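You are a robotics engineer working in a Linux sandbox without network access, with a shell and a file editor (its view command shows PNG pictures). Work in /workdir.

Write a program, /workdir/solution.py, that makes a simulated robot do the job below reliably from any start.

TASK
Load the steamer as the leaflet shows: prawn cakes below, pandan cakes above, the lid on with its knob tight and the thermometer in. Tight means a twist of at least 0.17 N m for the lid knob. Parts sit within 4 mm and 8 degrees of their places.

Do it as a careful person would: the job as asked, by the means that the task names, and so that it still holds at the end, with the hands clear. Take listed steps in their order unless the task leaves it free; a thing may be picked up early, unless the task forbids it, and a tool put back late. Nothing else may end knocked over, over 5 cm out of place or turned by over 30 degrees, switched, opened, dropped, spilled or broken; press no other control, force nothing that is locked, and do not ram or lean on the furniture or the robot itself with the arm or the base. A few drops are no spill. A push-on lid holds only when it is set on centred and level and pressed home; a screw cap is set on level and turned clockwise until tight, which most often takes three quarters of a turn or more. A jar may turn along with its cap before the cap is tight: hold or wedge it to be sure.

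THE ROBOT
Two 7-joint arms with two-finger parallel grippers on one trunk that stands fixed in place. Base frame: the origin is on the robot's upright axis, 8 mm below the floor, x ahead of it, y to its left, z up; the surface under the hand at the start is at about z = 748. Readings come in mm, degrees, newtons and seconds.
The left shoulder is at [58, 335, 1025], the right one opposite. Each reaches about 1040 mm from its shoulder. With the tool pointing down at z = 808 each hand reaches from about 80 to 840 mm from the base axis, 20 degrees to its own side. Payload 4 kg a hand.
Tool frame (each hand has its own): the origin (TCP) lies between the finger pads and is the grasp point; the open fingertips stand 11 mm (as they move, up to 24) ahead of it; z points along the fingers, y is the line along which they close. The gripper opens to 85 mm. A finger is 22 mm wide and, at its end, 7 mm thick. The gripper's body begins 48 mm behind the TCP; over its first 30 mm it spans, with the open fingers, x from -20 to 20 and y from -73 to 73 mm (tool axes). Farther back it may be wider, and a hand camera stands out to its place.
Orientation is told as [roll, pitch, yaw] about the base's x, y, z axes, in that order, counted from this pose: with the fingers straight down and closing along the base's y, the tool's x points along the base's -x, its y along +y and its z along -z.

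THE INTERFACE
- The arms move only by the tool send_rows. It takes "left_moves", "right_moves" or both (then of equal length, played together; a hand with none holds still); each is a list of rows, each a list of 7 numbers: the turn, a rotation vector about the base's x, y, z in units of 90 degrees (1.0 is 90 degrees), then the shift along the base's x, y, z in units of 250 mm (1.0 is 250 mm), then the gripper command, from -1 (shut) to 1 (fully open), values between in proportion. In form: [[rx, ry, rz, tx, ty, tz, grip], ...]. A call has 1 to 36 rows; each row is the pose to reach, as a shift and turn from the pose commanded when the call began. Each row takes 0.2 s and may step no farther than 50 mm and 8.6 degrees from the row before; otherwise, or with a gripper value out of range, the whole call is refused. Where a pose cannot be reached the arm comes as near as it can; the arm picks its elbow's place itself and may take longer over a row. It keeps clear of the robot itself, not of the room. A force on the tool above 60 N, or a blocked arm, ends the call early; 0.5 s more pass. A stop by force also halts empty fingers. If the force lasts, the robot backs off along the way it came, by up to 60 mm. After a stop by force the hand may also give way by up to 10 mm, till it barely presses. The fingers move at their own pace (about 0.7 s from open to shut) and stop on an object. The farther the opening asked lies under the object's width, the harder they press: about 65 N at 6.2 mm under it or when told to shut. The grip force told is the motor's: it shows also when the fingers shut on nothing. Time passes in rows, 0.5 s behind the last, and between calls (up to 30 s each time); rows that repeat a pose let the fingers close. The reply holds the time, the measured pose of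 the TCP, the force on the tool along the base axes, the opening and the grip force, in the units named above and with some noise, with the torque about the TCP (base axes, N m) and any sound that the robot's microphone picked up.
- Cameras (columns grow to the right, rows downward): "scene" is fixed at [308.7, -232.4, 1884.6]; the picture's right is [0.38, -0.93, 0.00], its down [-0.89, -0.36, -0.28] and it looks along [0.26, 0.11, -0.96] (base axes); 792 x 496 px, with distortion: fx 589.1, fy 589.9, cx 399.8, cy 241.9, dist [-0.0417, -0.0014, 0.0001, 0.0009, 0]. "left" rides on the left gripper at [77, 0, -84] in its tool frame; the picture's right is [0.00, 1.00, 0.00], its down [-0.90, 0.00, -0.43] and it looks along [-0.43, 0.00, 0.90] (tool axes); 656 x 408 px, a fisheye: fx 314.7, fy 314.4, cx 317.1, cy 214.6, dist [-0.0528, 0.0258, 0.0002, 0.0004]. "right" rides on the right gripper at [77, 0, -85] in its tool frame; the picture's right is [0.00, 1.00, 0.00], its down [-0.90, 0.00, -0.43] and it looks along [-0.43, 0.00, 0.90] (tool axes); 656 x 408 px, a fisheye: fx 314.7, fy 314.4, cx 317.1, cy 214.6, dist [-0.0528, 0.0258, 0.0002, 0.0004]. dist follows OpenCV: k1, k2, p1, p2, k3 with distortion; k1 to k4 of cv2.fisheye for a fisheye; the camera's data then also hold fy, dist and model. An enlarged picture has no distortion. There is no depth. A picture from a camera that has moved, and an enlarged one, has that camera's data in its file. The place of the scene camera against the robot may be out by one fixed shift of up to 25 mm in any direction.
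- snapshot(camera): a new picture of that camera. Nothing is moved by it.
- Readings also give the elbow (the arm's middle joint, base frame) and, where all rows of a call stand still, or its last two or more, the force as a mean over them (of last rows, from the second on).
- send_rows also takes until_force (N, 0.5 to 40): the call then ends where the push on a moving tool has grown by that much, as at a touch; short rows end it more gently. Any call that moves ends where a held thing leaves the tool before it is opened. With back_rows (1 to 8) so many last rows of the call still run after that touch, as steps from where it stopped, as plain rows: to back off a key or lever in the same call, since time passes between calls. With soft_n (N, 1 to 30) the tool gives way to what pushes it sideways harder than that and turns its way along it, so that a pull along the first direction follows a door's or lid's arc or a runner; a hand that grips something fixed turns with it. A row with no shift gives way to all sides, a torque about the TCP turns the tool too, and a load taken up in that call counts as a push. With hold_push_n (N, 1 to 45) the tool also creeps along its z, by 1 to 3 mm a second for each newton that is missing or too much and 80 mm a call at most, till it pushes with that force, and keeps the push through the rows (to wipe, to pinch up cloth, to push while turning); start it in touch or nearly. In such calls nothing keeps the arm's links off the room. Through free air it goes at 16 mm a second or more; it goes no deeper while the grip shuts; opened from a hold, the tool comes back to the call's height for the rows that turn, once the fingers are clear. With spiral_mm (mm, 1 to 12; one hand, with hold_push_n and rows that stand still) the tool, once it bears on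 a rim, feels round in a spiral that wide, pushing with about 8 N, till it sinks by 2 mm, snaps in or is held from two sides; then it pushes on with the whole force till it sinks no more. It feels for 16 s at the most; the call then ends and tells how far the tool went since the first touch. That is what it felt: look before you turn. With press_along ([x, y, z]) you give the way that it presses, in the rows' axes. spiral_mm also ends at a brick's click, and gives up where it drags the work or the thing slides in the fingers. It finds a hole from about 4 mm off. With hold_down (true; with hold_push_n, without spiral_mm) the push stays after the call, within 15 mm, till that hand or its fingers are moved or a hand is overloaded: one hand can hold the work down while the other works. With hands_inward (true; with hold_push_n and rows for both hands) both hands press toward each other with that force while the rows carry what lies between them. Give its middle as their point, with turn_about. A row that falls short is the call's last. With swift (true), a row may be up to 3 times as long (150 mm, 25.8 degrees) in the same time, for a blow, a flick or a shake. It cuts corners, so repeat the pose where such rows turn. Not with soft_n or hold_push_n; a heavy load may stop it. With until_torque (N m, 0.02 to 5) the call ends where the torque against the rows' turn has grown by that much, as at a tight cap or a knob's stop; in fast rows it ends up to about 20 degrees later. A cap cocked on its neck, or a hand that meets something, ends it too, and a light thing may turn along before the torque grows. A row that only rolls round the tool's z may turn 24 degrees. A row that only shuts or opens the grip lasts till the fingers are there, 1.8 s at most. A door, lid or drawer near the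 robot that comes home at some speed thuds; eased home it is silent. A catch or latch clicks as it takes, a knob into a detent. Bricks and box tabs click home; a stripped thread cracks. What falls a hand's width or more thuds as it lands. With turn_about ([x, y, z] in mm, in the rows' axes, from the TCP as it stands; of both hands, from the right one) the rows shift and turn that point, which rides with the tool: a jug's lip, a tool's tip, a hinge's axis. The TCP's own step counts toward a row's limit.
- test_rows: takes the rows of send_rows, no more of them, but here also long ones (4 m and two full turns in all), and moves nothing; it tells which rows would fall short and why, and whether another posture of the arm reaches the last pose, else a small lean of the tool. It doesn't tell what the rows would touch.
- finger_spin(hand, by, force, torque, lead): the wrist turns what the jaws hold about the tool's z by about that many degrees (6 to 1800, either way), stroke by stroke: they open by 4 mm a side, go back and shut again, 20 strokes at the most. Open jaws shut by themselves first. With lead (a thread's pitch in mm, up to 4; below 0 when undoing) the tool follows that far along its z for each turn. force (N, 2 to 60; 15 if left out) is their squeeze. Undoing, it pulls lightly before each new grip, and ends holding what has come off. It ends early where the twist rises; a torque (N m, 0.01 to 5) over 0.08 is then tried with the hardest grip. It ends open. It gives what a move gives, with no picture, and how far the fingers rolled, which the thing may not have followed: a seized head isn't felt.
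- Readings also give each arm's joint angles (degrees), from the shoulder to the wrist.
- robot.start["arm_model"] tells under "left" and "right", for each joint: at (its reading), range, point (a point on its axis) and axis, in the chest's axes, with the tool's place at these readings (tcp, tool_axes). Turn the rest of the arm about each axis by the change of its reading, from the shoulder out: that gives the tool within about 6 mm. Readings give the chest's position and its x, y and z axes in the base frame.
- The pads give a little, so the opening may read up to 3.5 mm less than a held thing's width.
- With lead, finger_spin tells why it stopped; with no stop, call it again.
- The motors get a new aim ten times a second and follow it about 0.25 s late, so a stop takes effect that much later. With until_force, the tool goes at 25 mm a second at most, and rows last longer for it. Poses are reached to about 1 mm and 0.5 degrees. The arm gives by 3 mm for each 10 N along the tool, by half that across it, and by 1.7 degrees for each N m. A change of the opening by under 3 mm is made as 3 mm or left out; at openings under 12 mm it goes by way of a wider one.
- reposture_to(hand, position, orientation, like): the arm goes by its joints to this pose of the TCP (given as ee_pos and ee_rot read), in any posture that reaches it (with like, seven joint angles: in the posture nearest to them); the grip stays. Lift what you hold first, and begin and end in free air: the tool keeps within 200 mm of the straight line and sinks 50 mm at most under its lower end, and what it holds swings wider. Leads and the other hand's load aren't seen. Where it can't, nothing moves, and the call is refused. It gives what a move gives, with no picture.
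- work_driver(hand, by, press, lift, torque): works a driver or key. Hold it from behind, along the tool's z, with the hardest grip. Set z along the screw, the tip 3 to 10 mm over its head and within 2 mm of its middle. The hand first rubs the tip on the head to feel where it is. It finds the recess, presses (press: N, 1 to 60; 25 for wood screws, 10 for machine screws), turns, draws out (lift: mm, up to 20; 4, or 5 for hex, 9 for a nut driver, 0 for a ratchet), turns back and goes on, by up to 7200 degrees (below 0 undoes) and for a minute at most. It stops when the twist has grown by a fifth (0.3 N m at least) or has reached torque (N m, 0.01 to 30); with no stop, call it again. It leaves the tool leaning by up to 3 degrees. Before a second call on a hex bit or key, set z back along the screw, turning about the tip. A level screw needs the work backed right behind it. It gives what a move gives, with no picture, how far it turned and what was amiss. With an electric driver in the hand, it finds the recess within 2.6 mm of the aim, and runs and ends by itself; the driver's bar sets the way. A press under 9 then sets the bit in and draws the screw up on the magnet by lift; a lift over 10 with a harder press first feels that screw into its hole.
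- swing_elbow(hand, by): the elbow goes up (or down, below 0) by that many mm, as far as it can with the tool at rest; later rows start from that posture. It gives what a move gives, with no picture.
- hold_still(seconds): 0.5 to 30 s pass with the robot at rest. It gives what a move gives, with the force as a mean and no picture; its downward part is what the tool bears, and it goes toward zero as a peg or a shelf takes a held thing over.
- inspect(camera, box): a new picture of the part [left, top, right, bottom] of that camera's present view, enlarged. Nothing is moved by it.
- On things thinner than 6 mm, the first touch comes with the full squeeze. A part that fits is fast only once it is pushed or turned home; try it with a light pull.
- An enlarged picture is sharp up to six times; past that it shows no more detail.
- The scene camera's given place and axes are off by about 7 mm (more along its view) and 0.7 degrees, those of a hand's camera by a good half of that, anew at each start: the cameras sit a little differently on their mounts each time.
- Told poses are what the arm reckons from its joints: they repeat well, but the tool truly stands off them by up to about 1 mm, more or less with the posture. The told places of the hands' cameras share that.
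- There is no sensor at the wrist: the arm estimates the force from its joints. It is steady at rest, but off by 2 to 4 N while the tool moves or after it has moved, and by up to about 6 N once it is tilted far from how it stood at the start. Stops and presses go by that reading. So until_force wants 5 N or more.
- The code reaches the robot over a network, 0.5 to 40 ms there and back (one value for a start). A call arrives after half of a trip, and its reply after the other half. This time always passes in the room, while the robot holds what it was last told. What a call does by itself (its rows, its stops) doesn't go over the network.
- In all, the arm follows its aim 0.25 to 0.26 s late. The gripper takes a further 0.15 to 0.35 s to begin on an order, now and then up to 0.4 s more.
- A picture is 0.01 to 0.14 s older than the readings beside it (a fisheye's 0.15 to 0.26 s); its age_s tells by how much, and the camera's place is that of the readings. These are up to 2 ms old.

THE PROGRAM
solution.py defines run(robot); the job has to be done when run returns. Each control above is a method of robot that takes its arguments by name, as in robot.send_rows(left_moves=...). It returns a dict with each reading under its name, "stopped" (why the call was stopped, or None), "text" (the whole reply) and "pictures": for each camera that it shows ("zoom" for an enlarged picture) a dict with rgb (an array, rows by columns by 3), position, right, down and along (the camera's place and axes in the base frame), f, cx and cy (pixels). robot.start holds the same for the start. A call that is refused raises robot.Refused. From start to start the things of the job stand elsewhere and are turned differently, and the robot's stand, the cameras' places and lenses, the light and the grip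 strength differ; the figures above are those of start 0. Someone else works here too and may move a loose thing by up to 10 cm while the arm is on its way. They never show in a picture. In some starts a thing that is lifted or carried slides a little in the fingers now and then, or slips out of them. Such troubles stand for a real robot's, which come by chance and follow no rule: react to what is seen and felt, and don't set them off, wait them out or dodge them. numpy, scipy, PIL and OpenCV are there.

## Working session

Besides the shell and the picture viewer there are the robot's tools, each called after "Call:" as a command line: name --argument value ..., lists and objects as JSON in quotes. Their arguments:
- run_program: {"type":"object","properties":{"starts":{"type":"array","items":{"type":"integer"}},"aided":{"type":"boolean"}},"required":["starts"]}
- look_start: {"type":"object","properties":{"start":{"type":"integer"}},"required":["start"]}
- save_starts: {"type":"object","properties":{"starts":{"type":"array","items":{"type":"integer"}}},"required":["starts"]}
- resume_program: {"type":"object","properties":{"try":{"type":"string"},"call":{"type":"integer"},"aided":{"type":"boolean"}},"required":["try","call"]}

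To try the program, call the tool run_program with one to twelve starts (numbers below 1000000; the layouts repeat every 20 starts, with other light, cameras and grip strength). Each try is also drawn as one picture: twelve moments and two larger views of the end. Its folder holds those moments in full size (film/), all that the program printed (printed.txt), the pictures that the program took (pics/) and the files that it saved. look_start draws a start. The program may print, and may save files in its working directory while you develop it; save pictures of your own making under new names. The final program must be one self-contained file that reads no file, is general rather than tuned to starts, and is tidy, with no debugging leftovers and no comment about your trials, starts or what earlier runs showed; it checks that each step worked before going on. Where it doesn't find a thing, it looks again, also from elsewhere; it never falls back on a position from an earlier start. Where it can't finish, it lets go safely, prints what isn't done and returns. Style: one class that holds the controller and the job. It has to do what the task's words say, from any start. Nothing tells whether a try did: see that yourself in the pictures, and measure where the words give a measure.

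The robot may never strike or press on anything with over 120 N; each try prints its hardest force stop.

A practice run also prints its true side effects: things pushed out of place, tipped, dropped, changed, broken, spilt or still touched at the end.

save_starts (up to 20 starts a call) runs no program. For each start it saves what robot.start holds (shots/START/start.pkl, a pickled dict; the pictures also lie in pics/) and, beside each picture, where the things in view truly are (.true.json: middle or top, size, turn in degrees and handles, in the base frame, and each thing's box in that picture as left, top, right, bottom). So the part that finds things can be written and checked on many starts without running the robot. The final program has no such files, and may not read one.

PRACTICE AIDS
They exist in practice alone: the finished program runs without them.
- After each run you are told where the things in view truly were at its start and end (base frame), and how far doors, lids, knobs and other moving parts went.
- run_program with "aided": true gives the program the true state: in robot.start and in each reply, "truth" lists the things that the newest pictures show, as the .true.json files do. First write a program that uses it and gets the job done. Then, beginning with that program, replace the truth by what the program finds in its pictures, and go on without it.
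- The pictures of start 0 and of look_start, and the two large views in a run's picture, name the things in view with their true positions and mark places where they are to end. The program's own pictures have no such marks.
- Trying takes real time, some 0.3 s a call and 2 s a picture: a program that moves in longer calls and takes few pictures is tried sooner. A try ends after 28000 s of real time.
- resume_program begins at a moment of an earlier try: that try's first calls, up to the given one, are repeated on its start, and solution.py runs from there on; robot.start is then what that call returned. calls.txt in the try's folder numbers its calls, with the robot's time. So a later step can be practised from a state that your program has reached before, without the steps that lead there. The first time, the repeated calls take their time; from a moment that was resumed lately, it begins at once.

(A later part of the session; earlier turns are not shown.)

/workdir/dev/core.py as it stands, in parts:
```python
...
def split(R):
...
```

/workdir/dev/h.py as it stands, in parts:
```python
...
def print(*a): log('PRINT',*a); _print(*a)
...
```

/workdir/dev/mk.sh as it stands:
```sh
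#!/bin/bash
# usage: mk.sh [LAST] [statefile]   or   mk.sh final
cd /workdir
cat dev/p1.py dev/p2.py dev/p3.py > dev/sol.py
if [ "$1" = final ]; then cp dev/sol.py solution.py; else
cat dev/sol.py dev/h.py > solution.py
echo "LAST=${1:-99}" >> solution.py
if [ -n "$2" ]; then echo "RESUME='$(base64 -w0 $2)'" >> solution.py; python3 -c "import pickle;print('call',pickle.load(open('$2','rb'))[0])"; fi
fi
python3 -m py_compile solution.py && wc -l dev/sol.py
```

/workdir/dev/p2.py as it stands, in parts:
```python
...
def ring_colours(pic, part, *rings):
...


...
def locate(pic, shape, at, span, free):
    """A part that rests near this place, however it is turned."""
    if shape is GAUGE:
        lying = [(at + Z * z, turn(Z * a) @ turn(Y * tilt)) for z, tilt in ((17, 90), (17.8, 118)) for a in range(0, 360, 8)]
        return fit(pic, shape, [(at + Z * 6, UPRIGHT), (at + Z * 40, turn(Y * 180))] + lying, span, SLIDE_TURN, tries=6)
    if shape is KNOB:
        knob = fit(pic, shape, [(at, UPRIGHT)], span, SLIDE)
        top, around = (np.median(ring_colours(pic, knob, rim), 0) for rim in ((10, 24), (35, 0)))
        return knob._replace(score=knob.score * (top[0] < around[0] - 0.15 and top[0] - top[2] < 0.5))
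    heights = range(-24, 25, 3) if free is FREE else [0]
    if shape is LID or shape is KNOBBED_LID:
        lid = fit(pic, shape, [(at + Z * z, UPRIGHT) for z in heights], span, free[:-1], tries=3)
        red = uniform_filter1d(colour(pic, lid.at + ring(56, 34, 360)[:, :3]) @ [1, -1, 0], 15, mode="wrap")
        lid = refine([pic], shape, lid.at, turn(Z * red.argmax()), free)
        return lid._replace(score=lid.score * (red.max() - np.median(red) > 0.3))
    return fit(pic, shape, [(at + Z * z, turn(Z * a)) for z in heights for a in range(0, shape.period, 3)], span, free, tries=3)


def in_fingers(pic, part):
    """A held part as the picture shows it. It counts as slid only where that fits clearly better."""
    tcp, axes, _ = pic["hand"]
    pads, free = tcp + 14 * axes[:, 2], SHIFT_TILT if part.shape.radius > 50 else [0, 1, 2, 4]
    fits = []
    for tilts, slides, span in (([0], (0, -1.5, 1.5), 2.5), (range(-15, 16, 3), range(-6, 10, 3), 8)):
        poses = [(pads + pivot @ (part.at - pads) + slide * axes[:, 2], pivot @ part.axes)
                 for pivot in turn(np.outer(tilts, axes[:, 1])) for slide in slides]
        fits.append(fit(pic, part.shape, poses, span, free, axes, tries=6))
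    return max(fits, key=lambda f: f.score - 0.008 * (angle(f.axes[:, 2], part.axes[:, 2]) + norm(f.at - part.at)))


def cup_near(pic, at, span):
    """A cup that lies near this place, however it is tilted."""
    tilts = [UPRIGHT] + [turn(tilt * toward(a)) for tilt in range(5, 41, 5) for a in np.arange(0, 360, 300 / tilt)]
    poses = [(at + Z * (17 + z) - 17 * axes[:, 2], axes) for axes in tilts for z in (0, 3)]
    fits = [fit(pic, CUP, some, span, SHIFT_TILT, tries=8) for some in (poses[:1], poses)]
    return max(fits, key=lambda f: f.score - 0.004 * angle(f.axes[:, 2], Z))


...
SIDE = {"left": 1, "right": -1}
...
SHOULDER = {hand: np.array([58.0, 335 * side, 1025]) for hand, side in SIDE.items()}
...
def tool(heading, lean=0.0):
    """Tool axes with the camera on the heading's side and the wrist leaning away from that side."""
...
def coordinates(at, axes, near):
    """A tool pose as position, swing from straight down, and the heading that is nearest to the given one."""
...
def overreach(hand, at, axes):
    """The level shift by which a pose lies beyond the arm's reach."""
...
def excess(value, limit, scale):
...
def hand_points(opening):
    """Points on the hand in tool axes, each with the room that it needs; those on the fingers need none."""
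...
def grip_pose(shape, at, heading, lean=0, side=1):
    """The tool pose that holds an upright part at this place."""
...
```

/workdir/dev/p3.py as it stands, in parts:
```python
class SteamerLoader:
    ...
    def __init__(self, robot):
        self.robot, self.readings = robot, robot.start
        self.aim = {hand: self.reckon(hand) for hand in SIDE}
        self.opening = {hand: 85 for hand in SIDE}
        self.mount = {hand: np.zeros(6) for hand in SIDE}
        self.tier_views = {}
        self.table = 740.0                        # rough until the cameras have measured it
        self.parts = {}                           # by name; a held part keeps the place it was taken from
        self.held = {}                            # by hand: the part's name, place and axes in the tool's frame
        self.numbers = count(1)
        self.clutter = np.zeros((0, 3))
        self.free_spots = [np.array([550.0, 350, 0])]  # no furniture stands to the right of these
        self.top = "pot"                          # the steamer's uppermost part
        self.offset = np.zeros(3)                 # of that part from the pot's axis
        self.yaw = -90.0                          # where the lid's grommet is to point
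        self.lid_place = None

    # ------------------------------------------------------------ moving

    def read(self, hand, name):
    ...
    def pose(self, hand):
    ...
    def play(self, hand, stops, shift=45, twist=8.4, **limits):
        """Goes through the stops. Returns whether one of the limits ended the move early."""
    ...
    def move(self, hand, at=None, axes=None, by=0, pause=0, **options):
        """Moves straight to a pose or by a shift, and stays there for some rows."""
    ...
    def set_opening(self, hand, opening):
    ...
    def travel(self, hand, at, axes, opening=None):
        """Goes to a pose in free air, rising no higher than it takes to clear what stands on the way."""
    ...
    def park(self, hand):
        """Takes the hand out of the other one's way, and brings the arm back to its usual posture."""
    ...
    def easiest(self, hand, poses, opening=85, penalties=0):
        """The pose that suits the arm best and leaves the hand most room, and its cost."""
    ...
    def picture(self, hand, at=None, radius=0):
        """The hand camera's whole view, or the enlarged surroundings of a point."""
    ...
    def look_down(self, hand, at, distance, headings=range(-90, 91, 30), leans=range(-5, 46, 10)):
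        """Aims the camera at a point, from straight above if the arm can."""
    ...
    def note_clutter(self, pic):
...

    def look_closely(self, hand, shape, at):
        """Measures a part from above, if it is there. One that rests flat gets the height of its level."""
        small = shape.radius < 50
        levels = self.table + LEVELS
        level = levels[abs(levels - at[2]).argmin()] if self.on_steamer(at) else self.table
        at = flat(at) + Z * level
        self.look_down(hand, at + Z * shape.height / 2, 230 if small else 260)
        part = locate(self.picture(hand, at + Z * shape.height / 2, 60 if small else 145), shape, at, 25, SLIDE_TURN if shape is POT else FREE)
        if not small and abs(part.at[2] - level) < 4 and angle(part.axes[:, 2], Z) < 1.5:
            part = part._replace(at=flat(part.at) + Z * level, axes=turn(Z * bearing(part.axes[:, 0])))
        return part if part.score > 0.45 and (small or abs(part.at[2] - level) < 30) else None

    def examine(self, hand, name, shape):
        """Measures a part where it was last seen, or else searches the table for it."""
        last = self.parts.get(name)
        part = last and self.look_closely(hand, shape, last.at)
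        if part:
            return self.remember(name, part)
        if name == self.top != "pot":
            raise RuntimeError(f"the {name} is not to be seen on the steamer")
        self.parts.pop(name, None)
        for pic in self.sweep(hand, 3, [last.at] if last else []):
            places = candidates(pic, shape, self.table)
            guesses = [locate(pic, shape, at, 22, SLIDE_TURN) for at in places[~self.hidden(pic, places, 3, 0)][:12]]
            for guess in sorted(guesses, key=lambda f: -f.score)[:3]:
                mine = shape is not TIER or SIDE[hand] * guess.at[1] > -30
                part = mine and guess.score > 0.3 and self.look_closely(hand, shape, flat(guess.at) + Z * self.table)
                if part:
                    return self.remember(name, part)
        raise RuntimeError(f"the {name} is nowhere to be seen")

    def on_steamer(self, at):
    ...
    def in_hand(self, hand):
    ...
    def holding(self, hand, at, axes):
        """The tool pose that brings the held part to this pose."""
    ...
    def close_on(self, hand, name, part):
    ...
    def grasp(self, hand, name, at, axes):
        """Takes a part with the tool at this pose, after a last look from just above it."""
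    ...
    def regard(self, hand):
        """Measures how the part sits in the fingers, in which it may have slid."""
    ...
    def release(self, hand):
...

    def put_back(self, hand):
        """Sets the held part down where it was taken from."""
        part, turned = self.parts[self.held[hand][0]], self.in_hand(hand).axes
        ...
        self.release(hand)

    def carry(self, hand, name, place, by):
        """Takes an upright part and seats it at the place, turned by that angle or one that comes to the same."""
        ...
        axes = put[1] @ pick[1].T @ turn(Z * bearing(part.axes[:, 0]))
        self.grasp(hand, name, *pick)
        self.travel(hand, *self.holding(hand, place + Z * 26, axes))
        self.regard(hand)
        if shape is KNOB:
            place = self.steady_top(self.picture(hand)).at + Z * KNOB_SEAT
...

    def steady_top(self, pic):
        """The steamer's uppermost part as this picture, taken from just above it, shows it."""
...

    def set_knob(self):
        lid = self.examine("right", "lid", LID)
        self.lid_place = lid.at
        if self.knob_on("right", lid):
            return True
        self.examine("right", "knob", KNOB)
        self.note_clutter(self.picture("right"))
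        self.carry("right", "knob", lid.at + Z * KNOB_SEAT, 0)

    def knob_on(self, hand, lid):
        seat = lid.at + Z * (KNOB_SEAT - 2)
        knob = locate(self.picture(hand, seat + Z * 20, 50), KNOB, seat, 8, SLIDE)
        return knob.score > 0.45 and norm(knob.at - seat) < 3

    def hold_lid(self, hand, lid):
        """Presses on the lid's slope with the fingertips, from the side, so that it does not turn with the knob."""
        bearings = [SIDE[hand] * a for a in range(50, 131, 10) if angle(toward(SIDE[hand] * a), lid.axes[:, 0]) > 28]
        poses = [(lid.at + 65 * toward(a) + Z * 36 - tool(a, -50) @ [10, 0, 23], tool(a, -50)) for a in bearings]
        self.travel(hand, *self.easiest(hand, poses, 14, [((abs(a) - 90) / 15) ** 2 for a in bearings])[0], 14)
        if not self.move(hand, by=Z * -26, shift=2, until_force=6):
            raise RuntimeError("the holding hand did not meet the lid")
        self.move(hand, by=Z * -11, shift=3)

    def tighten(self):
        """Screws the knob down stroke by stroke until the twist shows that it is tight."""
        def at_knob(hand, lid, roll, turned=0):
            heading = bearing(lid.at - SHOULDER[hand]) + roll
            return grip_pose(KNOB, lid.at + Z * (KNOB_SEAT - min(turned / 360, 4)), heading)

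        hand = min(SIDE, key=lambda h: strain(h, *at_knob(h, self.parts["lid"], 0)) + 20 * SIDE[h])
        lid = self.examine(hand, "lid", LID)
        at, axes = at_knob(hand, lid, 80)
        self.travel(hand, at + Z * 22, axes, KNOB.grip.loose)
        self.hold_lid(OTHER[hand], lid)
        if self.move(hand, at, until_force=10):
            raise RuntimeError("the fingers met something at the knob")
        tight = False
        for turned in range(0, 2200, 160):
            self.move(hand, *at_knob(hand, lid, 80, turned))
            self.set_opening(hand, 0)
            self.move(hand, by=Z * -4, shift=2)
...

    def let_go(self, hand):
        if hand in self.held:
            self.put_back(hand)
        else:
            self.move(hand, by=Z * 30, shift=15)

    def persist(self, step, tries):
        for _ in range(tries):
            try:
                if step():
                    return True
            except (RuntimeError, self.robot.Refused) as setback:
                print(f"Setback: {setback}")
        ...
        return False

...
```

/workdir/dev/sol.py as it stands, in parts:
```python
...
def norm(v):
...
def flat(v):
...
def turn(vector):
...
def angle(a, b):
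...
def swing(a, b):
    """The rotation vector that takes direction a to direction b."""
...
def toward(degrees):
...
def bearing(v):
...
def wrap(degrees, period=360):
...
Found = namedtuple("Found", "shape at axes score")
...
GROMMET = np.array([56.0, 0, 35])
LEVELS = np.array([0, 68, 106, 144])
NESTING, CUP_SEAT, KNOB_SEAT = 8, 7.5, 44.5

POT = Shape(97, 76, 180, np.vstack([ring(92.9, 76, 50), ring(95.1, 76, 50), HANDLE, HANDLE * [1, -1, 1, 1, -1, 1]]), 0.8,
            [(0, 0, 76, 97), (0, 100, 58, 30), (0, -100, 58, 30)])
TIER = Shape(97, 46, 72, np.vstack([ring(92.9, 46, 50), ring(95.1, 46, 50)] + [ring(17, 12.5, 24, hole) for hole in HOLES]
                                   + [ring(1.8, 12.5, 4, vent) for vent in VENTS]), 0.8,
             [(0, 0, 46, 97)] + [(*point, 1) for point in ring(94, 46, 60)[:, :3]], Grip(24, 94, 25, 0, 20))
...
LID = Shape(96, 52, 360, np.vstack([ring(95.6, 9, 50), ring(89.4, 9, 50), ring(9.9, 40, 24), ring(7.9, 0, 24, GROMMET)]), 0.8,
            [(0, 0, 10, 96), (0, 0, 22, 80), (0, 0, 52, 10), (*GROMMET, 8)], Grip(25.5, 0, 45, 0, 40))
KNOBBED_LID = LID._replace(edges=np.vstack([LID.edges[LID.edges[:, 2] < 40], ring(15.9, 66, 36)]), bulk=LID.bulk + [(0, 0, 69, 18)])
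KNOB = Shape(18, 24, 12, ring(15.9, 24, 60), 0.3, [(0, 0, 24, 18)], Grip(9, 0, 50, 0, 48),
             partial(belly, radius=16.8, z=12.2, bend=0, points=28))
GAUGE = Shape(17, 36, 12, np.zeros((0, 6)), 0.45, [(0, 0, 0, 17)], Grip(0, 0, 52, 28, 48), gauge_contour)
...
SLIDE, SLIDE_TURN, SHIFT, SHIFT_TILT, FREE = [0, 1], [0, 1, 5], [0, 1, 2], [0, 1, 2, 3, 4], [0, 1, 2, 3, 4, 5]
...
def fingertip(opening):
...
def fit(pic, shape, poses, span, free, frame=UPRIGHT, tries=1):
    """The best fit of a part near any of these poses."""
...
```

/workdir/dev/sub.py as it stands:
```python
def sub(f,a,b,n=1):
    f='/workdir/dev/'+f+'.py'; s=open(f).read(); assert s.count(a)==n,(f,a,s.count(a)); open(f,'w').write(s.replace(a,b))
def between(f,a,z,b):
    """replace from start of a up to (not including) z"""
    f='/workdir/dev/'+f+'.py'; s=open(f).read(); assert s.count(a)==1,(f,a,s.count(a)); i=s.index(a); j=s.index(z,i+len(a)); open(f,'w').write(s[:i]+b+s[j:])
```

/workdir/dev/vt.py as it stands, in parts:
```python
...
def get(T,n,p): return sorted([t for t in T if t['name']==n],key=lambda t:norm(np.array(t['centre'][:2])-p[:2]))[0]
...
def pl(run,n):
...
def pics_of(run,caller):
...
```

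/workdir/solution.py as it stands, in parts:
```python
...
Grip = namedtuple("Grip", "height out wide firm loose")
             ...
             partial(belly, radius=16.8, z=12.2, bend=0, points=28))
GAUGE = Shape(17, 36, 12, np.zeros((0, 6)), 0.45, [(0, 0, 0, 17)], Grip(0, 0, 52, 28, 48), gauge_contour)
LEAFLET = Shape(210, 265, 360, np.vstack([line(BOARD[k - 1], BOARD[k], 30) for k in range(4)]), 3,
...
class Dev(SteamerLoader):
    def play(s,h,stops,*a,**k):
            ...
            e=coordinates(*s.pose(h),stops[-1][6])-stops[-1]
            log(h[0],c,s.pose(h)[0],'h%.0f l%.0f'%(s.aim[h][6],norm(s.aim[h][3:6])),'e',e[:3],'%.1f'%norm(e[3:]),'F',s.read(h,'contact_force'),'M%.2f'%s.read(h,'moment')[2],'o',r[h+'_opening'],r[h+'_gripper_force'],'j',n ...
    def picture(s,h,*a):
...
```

View /workdir/pics/a.png

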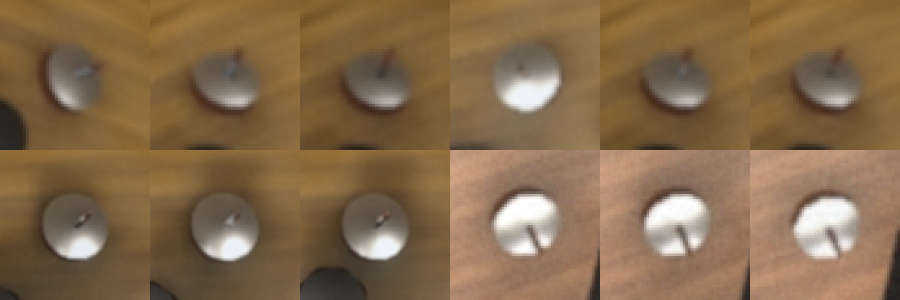

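```bash
cd /workdir/dev && cp p3.py p3_old.py && cat > ed.py <<'E'
from sub import *
between('p2','''        top, around = (np.median(ring_colours(pic, knob''','''    heights = range''','''        top, around = (ring_colours(pic, knob, rim)[:, 0] for rim in ((12, 24), (35, 0)))
        return knob._replace(score=knob.score * (np.percentile(top, 25) < np.median(around)))
''')
between('p2','def in_fingers','def cup_near','''def in_fingers(pic, part):
    """A held part as the picture shows it. It counts as slid only where that fits clearly better."""
    tcp, axes, _ = pic["hand"]
    pads, fits = tcp + 14 * axes[:, 2], []
    twists, free = (range(-4, 5, 2), FREE) if part.shape is TIER else ([0], SHIFT_TILT if part.shape is LID else SHIFT + [4])
    for tilts, slides, span in (([0], (0, -1.5, 1.5), 2.5), (range(-15, 16, 3), range(-6, 10, 3), 8)):
        pivots = turn([tilt * axes[:, 1] + twist * axes[:, 2] for tilt, twist in product(tilts, twists)])
        poses = [(pads + pivot @ (part.at - pads) + slide * axes[:, 2], pivot @ part.axes) for pivot, slide in product(pivots, slides)]
        fits.append(fit(pic, part.shape, poses, span, free, axes, tries=6))
    return max(fits, key=lambda f: f.score - 0.008 * (angle(f.axes[:, 2], part.axes[:, 2]) + norm(f.at - part.at)))


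''')
sub('p1','NESTING, CUP_SEAT, KNOB_SEAT = 8, 7.5, 44.5','NESTING, CUP_SEAT, KNOB_SEAT = 8, 7.5, 44.5\nTHREAD_TURNS, THREAD_PITCH = 4, 1.0')
between('p3','    def look_closely','    def examine','''    def look_closely(self, hand, shape, at):
        """Measures a part from above, if it is there. One that rests flat gets the height of its level."""
        small, levels = shape.radius < 50, self.table + LEVELS
        level = levels[abs(levels - at[2]).argmin()] if self.on_steamer(at) else self.table
        at, middle = flat(at) + Z * level, flat(at) + Z * (level + shape.height / 2)
        self.look_down(hand, middle, 230 if small else 260)
        part = locate(self.picture(hand, middle, 60 if small else 145), shape, at, 25, SLIDE_TURN if shape is POT else FREE)
        if part.score < 0.45:
            return None
        if small:
            self.look_down(hand, part.at, 230, leans=(-5, 50))     # a slanting view tells it from things of another height
            again = fit(self.picture(hand, part.at, 60), shape, [(part.at, part.axes)], 8, SLIDE_TURN)
            return part if again.score > 0.45 and norm(again.at - part.at) < 3 else None
        if abs(part.at[2] - level) < 4 and angle(part.axes[:, 2], Z) < 1.5:
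            return part._replace(at=flat(part.at) + Z * level, axes=turn(Z * bearing(part.axes[:, 0])))
        return part if abs(part.at[2] - level) < 30 else None

''')
between('p3','    def set_knob','    def let_go','''    def set_knob(self):
        lid = self.examine("right", "lid", LID)
        seat = lid.at + Z * KNOB_SEAT
        knob = fit(self.picture("right", seat + Z * 20, 50), KNOB, [(seat, UPRIGHT)], 8, SLIDE)
        if knob.score > 0.55 and norm(knob.at - seat) < 4:
            return True
        self.lid_place = lid.at
        self.examine("right", "knob", KNOB)
        self.note_clutter(self.picture("right"))
        self.carry("right", "knob", seat, 0)

    def tighten(self):
        """The left hand screws the knob down; the right one has the grommet between its fingers and holds the lid by it."""
        lid = self.examine("right", "lid", KNOBBED_LID)
        seat, ahead = lid.at + Z * KNOB_SEAT, bearing(lid.at - SHOULDER["left"])
        lean, half = (25, 50) if overreach("left", *grip_pose(KNOB, seat + Z * 20, 0)).any() else (0, 100)
        self.park("right")
        self.travel("left", *grip_pose(KNOB, seat + Z * 20, ahead - half, lean), KNOB.grip.loose)
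        seat += np.mean([self.knob_offset(seat, heading, lean) for heading in (ahead - half, ahead + half)], 0)
        at, axes = fork_pose(lid.at, bearing(lid.axes[:, 0]))
        self.travel("right", at + Z * 22, axes, 24)
        if self.move("right", at, shift=4, until_force=8) or self.round_knob(seat, ahead + half, lean, until_force=10):
            raise RuntimeError("the fingers met something on the lid")
        self.set_opening("right", 18)
        for _ in range(1200 // half):
            self.set_opening("left", KNOB.grip.firm)
            if self.read("left", "opening") < KNOB.radius:
                raise RuntimeError("the fingers did not close on the knob")
            tight = self.stroke(lid, seat, ahead - half, lean)
            self.set_opening("left", 44)
            if tight:
                break
            self.round_knob(seat, ahead + half, lean)
        self.set_opening("right", 30)
        for hand in SIDE:
            self.move(hand, by=Z * 36, shift=12)
        return tight

    def sunk(self):
        return Z * THREAD_PITCH * min(self.screwed / 360, THREAD_TURNS)

    def round_knob(self, seat, heading, lean, **limits):
        """Takes the left hand round the knob's axis to that heading."""
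        start = self.aim["left"][6]
        headings = np.linspace(start, heading, 2 + int(abs(heading - start) / 23))
        stops = [coordinates(*grip_pose(KNOB, seat - self.sunk(), a, lean), a) for a in headings]
        stopped = self.play("left", stops, twist=8.4 if lean else 23.5, **limits)
        self.screwed += (start - self.aim["left"][6]) * (self.opening["left"] == KNOB.grip.firm)
        return stopped

    def knob_offset(self, seat, heading, lean):
        self.round_knob(seat + Z * 20, heading, lean)
        knob = fit(self.picture("left", seat + Z * 20, 40), KNOB, [(seat - self.sunk(), UPRIGHT)], 6, SLIDE)
        if knob.score < 0.4:
            raise RuntimeError("the knob is not where it was")
        return flat(knob.at - seat)

    def stroke(self, lid, seat, end, lean):
        """Turns the gripped knob: briskly while the thread runs free, then by feel. Returns whether it is tight."""
        brisk = min(360 * THREAD_TURNS - 45 - self.screwed, self.aim["left"][6] - end)
        if brisk > 1:
            self.round_knob(seat - Z * (1 if self.screwed else 4), self.aim["left"][6] - brisk, lean, until_torque=0.7)
        if self.aim["left"][6] < end + 10:
            return False
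        self.move("right", *fork_pose(lid.at, self.yaw + 3.5), shift=1, twist=1)
        bias = np.zeros(3)

        def give():
            """How far the grommet has pushed the right hand aside; each mm takes about 0.1 N m at the knob."""
            return (self.pose("right")[0] - self.aim["right"][:3]) @ toward(self.yaw - 90)

        def turn_by(step):
            """The left arm gives way as well; it is aimed against that, so that the lid stays centred."""
            bias[:] += 0.7 * flat(grip_pose(KNOB, seat, self.aim["left"][6], lean)[0] - self.pose("left")[0])
            self.round_knob(seat + np.clip(bias, -4, 4), self.aim["left"][6] - step, lean)

        while give() < 2.7:
            if self.aim["left"][6] < end:
                return False
            turn_by(min(4, 3.9 - give()))
        for opening in (22, 26, 30):
            self.set_opening("right", opening)
            turn_by(0)
        return True

    def straighten_lid(self):
        """Eases the lid back by its knob if it has followed the tightening; lifted, it puts no twist on the thread."""
        lid = self.examine("right", "lid", KNOBBED_LID)
        by, shift = wrap(self.yaw - bearing(lid.axes[:, 0])), flat(self.lid_place - lid.at)
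        if abs(by) < 4 and (norm(shift) < 1.2 or norm(self.offset - shift) < 2.4):
            return True
        knob = lid.at + Z * KNOB_SEAT - self.sunk()
        poses = [grip_pose(KNOB, knob + Z * 24, a, lean) for a in range(-60, 91, 15) for lean in (0, 12)]
        self.travel("right", *self.easiest("right", poses, KNOB.grip.loose)[0], KNOB.grip.loose)
        self.move("right", by=Z * -24, until_force=10)
        self.close_on("right", "knob", Found(KNOB, knob, UPRIGHT, 1))
        self.move("right", by=Z * 3, shift=1.5)
        self.move("right", *self.holding("right", knob + shift + Z * 3, turn(Z * by)), shift=1, twist=2)
        self.move("right", by=Z * -3, shift=1.5)
        self.release("right")

    def gauge_grips(self, gauge, slant):
        """The easiest grip across the dial of a lying thermometer, its stem at that slant to the fingers, and its cost."""
        poses, tips = [], hand_points(34)[hand_points(34)[:, 3] == 0, :3]
        for roll in range(0, 360, 10):
            axes = gauge.axes @ turn(Z * roll) @ turn(Y * -slant)
            at = gauge.at - 14 * axes[:, 2]
            if angle(axes[:, 2], -Z) < 51 and abs(axes[2, 1]) < 0.09:
                poses.append((at + Z * max(0, self.table + 2 - (at + tips @ axes.T)[:, 2].min()), axes))
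        if not poses:
            return None, np.inf
        return self.easiest("right", poses, GAUGE.grip.wide, [(angle(axes[:, 2], -Z) / 12) ** 2 for _, axes in poses])

    def insertion(self, offset, turned):
        """The tool pose that holds the thermometer just over the grommet, and its cost."""
        lid, headings = self.parts["lid"], range(0, 360, 12)
        above = lid.at + lid.axes @ GROMMET + Z * (GAUGE.height + 14)
        return self.easiest("right", [(above - tool(a) @ turned.T @ offset, tool(a) @ turned.T) for a in headings],
                            GAUGE.grip.loose, [excess(abs(wrap(a - self.yaw, 180)), 40, 3) for a in headings])

    def resting(self, slant):
        """How to stand the thermometer on its edge where another part has left room: the tool's axes, the dial's place, the cost."""
        plans = []
        for spot, heading, droop in product(self.vacated, range(-90, 91, 15), (0, 8)):
            gauge = Found(GAUGE, spot + Z * GAUGE.radius, turn(Z * heading) @ turn(Y * (90 - droop)), 1)
            put, cost = self.gauge_grips(gauge, slant)
            plans.append((put and put[1], gauge.at, cost + droop + (self.gauge_grips(gauge, -50)[1] if put else 0)))
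        return min(plans, key=lambda plan: plan[2])

    def insert_gauge(self):
        """Takes the thermometer and puts it in; if it lies the wrong way for that, first stands it on its edge."""
        lid = self.parts["lid"]
        place = lid.at + lid.axes @ GROMMET + Z * 6
        if "thermometer" in self.parts and self.on_steamer(self.parts["thermometer"].at):
            self.look_down("right", place, 150, leans=(-5, 50))
            seen = fit(self.picture("right", place, 40), GAUGE, [(place + Z * z, tool(0)) for z in range(0, 21, 2)], 3, SHIFT, tries=3)
            if seen.score > 0.4 and norm(seen.at - place) < 4:
                return True
        gauge, plans = self.examine("right", "thermometer", GAUGE), []
        self.note_clutter(self.picture("right"))
        for slant in range(-145, 146, 10):
            pick, cost = self.gauge_grips(gauge, slant)
            if pick and abs(slant) < 80:
                plans.append((cost + self.insertion(14 * Z, turn(Y * slant))[1] + (slant / 16) ** 2, pick, slant, None))
            elif pick:
                *rest, more = self.resting(slant)
                plans.append((cost + more + 40, pick, slant, rest))
        _, pick, slant, rest = min(plans, key=lambda plan: plan[0])
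        self.parts["thermometer"] = gauge._replace(axes=pick[1] @ turn(Y * slant))
        self.grasp("right", "thermometer", *pick)
        if rest:
            return self.set_down("right", rest[1], rest[0] @ self.held["right"][2])
        self.travel("right", *self.insertion(*self.held["right"][1:])[0])
        self.regard("right")
        self.steady_top(self.picture("right"))
        self.picture("right", place, 45)
        axes = self.in_hand("right").axes
        self.seat("right", place, turn(swing(axes[:, 2], -Z)) @ axes, 30)
        self.release("right")

''')
between('p3','    def put_back','    def carry','''    def set_down(self, hand, at, axes):
        self.travel(hand, *self.holding(hand, at + Z * 30, axes))
        self.move(hand, by=Z * -22, until_force=8)
        self.move(hand, by=Z * -10, shift=2, until_force=5)
        self.release(hand)

    def put_back(self, hand):
        """Sets the held part down where it was taken from."""
        part, turned = self.parts[self.held[hand][0]], self.in_hand(hand).axes
        axes = turn(swing(turned[:, 2], part.axes[:, 2])) @ turned
        poses = [self.holding(hand, part.at, turn(Z * a) @ axes) for a in range(0, 360, 12)]
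        self.set_down(hand, part.at, self.easiest(hand, poses, part.shape.grip.loose)[0][1] @ self.held[hand][2])

''')
sub('p3','''        self.grasp(hand, name, *pick)
        self.travel(hand, *self.holding(hand, place + Z * 26, axes))''','''        self.grasp(hand, name, *pick)
        if hand == "right" and shape.radius > 50 and not self.on_steamer(part.at):
            self.vacated.append(part.at)
        self.travel(hand, *self.holding(hand, place + Z * 26, axes))''')
sub('p3','''        self.lid_place = None
''','''        self.lid_place = None
        self.screwed = 0                          # how far the knob has been turned
        self.vacated = []                         # where large parts have left room on the table
''')
between('p3','    def let_go','    def persist','''    def let_go(self, hand):
        """Frees the hand: what it carries is put back, anything else is let go of where it is."""
        for _ in range(3):
            try:
                if hand in self.held:
                    return self.put_back(hand)
                self.set_opening(hand, min(self.read(hand, "opening") + 8, 85))
                return self.move(hand, by=Z * 30, shift=15)
            except (RuntimeError, self.robot.Refused) as setback:
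                print(f"Setback: {setback}")

''')
open('p2.py','a').write('''

def fork_pose(lid, yaw):
    """The tool pose that has the lid's grommet between the fingertips, with the hand leaning away from the knob."""
    axes = tool(yaw, -55)
    return lid + turn(Z * yaw) @ GROMMET - Z * 8 - axes @ [11, 0, fingertip(18)], axes
''')
E
python3 ed.py && cd .. && dev/mk.sh && cd dev && cat > a.py <<'E'
from vt import *
for f in sorted(glob.glob('../runs/02[0-2]*')):
    run=f.split('/')[2]
    for n in pics_of(run,'regard'):
        p=pl(run,n)
        if p.get('model')!='fisheye' or not p.get('held'): continue
        at,ax=p['held']
        if norm(flat(at-p['hand'][0]))<60: continue
        t0=time.time(); r=in_fingers(p,Found(TIER,at,ax,1)); t=min([t for t in p['truth'] if t['name']=='steamer tier'],key=lambda t:norm(t['centre']-at-Z*23))
        print(run,n,'%.2f'%r.score,'moved',r.at-at,'err',r.at+23*r.axes[:,2]-t['centre'],'yaw %.1f (pred %.1f) tilt %.1f/%d'%(wrap(bearing(r.axes[:,0])-t['yaw'],72),wrap(bearing(ax[:,0])-t['yaw'],72),angle(r.axes[:,2],Z),t['tilt']),'%.1fs'%(time.time()-t0))
E
python3 a.py
```

```text
1205 dev/sol.py
020_start0 25 0.88 moved [ 1.35  1.78 -0.52] err [0.34 0.41 0.77] yaw 0.1 (pred -0.6) tilt 0.6/1 0.3s
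020_start0 58 0.83 moved [ 2.61 -0.97 -0.52] err [0.89 0.3  0.91] yaw 0.4 (pred 1.8) tilt 1.1/1 0.3s
020_start1 25 0.89 moved [ 1.25 -3.24 -0.3 ] err [0.46 0.09 1.45] yaw 0.2 (pred 2.8) tilt 0.7/1 0.4s
020_start1 50 0.86 moved [-0.27 -0.33 -0.01] err [ 0.41 -0.45  0.78] yaw 0.1 (pred -0.1) tilt 0.4/0 0.4s
020_start2 25 0.90 moved [ 3.56 -0.41 -0.09] err [0.11 0.47 0.79] yaw 0.2 (pred -2.1) tilt 0.4/0 0.3s
020_start2 50 0.75 moved [-1.39  0.76  0.72] err [0.49 1.44 1.5 ] yaw -0.6 (pred 0.1) tilt 0.2/0 0.4s
020_start3 31 0.86 moved [ 0.18 -0.5  -0.67] err [ 1.   -0.29 -0.34] yaw 0.1 (pred 0.5) tilt 0.5/0 0.4s
020_start3 57 0.81 moved [-1.26 -1.31 -0.24] err [-0.13 -0.98  0.08] yaw -0.5 (pred -1.4) tilt 0.4/0 0.4s
020_start4 25 0.85 moved [-0.77  0.34 -0.35] err [0.04 0.07 0.38] yaw 0.0 (pred -0.1) tilt 0.4/0 0.4s
020_start4 54 0.85 moved [3.16 1.05 0.09] err [0.49 0.44 0.55] yaw -0.2 (pred 2.0) tilt 0.2/0 0.4s
021_start0 25 0.88 moved [ 1.64  1.74 -0.48] err [ 1.04 -0.13  0.92] yaw 0.1 (pred -0.5) tilt 0.6/0 0.4s
021_start0 30 0.86 moved [ 1.85 -0.89 -0.44] err [ 1.35 -0.17  0.08] yaw -0.3 (pred 1.0) tilt 0.7/0 0.4s
021_start14 25 0.86 moved [ 1.92  1.27 -0.24] err [0.8  0.06 0.78] yaw -0.4 (pred -1.2) tilt 0.6/0 0.4s
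021_start14 30 0.90 moved [ 0.73  0.23 -0.6 ] err [-0.15  0.79  0.18] yaw -0.1 (pred 0.7) tilt 0.2/0 0.4s
021_start3 28 0.85 moved [ 0.28 -0.37 -1.07] err [ 1.31  0.41 -0.73] yaw -0.0 (pred 0.4) tilt 0.5/0 0.4s
021_start3 33 0.86 moved [ 1.77  0.   -0.63] err [ 0.68 -0.19  0.37] yaw -0.0 (pred 1.0) tilt 0.3/0 0.4s
021_start4 25 0.88 moved [-1.17  0.98 -0.18] err [ 0.18 -0.2  -0.5 ] yaw 0.3 (pred -0.4) tilt 0.3/0 0.4s
021_start4 30 0.87 moved [ 2.98  0.93 -0.17] err [ 0.52 -0.03  0.7 ] yaw 0.1 (pred 2.1) tilt 0.1/0 0.4s
021_start4 33 0.81 moved [ 2.24  2.42 -0.01] err [-0.55  0.1   0.89] yaw 0.0 (pred -2.5) tilt 0.5/0 0.4s
021_start4 36 0.79 moved [-2.75 -0.6  -0.37] err [-0.02  0.05  0.44] yaw -0.6 (pred 1.1) tilt 0.7/1 0.4s
022_start0 25 0.89 moved [ 1.67  1.33 -0.63] err [1.05 0.04 0.77] yaw 0.0 (pred -0.9) tilt 0.6/0 0.4s
022_start0 30 0.87 moved [ 2.61 -1.14 -0.36] err [ 1.31 -0.22  0.87] yaw 0.1 (pred 2.0) tilt 0.6/0 0.4s
022_start0 33 0.83 moved [-1.13 -0.96  0.25] err [-0.24 -0.28  0.6 ] yaw -0.6 (pred 0.2) tilt 0.3/0 0.4s
022_start14 25 0.88 moved [ 1.81 -0.02 -0.45] err [-0.06 -0.82  1.59] yaw -0.3 (pred -1.4) tilt 0.2/0 0.4s
022_start14 30 0.89 moved [ 1.5  -0.13 -0.69] err [0.29 0.96 1.04] yaw 0.5 (pred 1.4) tilt 0.6/1 0.4s
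022_start3 29 0.87 moved [-0.34 -0.55 -0.86] err [ 1.47 -0.25 -0.02] yaw 0.2 (pred 0.2) tilt 0.9/1 0.4s
022_start3 34 0.75 moved [ 1.29  2.91 -0.89] err [ 0.84 -0.62  0.68] yaw -0.1 (pred -2.6) tilt 0.7/1 0.4s
022_start3 38 0.80 moved [-0.51 -0.13 -0.94] err [ 0.64 -0.44  0.77] yaw -0.3 (pred -0.3) tilt 1.4/1 0.4s
022_start4 25 0.84 moved [-0.49 -0.01 -0.1 ] err [ 0.12 -0.33 -0.26] yaw -0.1 (pred -0.4) tilt 0.3/0 0.4s
022_start4 30 0.87 moved [ 2.23  1.23 -0.65] err [0.63 0.15 0.19] yaw -0.0 (pred 1.7) tilt 0.3/0 0.4s
```

```bash
cd /workdir/dev && cat > ed.py <<'E'
from sub import *
sub('p1','Grip(0, 0, 52, 28, 48)','Grip(0, 0, 52, 28, 42)')
between('p3','''        lid = self.parts["lid"]
        place = lid.at + lid.axes @ GROMMET + Z * 6
        if "thermometer"''','''        gauge, plans = self.examine("right", "thermometer"''','''        if "thermometer" in self.parts and self.on_steamer(self.parts["thermometer"].at) and self.gauge_in():
            return True
        self.examine("right", "lid", KNOBBED_LID)
''')
sub('p3','''        self.picture("right", place, 45)
        axes = self.in_hand("right").axes
        self.seat("right", place,''','''        self.picture("right", self.gauge_place(), 45)
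        axes = self.in_hand("right").axes
        self.seat("right", self.gauge_place(),''')
sub('p3','''    def insert_gauge(self):''','''    def gauge_in(self):
        place = self.gauge_place()
        self.look_down("right", place, 170, leans=(-5, 50))
        seen = fit(self.picture("right", place, 40), GAUGE, [(place + Z * z, tool(0)) for z in range(0, 21, 2)], 3, SHIFT, tries=3)
        return seen.score > 0.4 and norm(seen.at - place) < 4

    def insert_gauge(self):''')
sub('p3','''        lid, headings = self.parts["lid"], range(0, 360, 12)
        above = lid.at + lid.axes @ GROMMET + Z * (GAUGE.height + 14)
''','''        above, headings = self.gauge_place() + Z * (GAUGE.height + 8), range(0, 360, 12)
''')
sub('p3','''    def gauge_grips(self''','''    def gauge_place(self):
        return self.parts["lid"].at + self.parts["lid"].axes @ GROMMET + Z * 6

    def gauge_grips(self''')
sub('h',"""(r['stopped'] or '')[:110],ex or '')""","""(r['stopped'] or '')[:110],ex or '',*(['GIVE',(s.pose('right')[0]-s.aim['right'][:3])[:2],s.read('right','contact_force')[0],'S%.0f'%s.screwed] if 'round_knob' in c else []))""")
E
python3 ed.py && cd .. && dev/mk.sh && echo 'Dev.fill=lambda s,f: True' >> solution.py; ls runs/022_start0 | grep -v pkl
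```

```text
1209 dev/sol.py
calls.txt
film
film.png
log.txt
pics
printed.txt
solution.py
```

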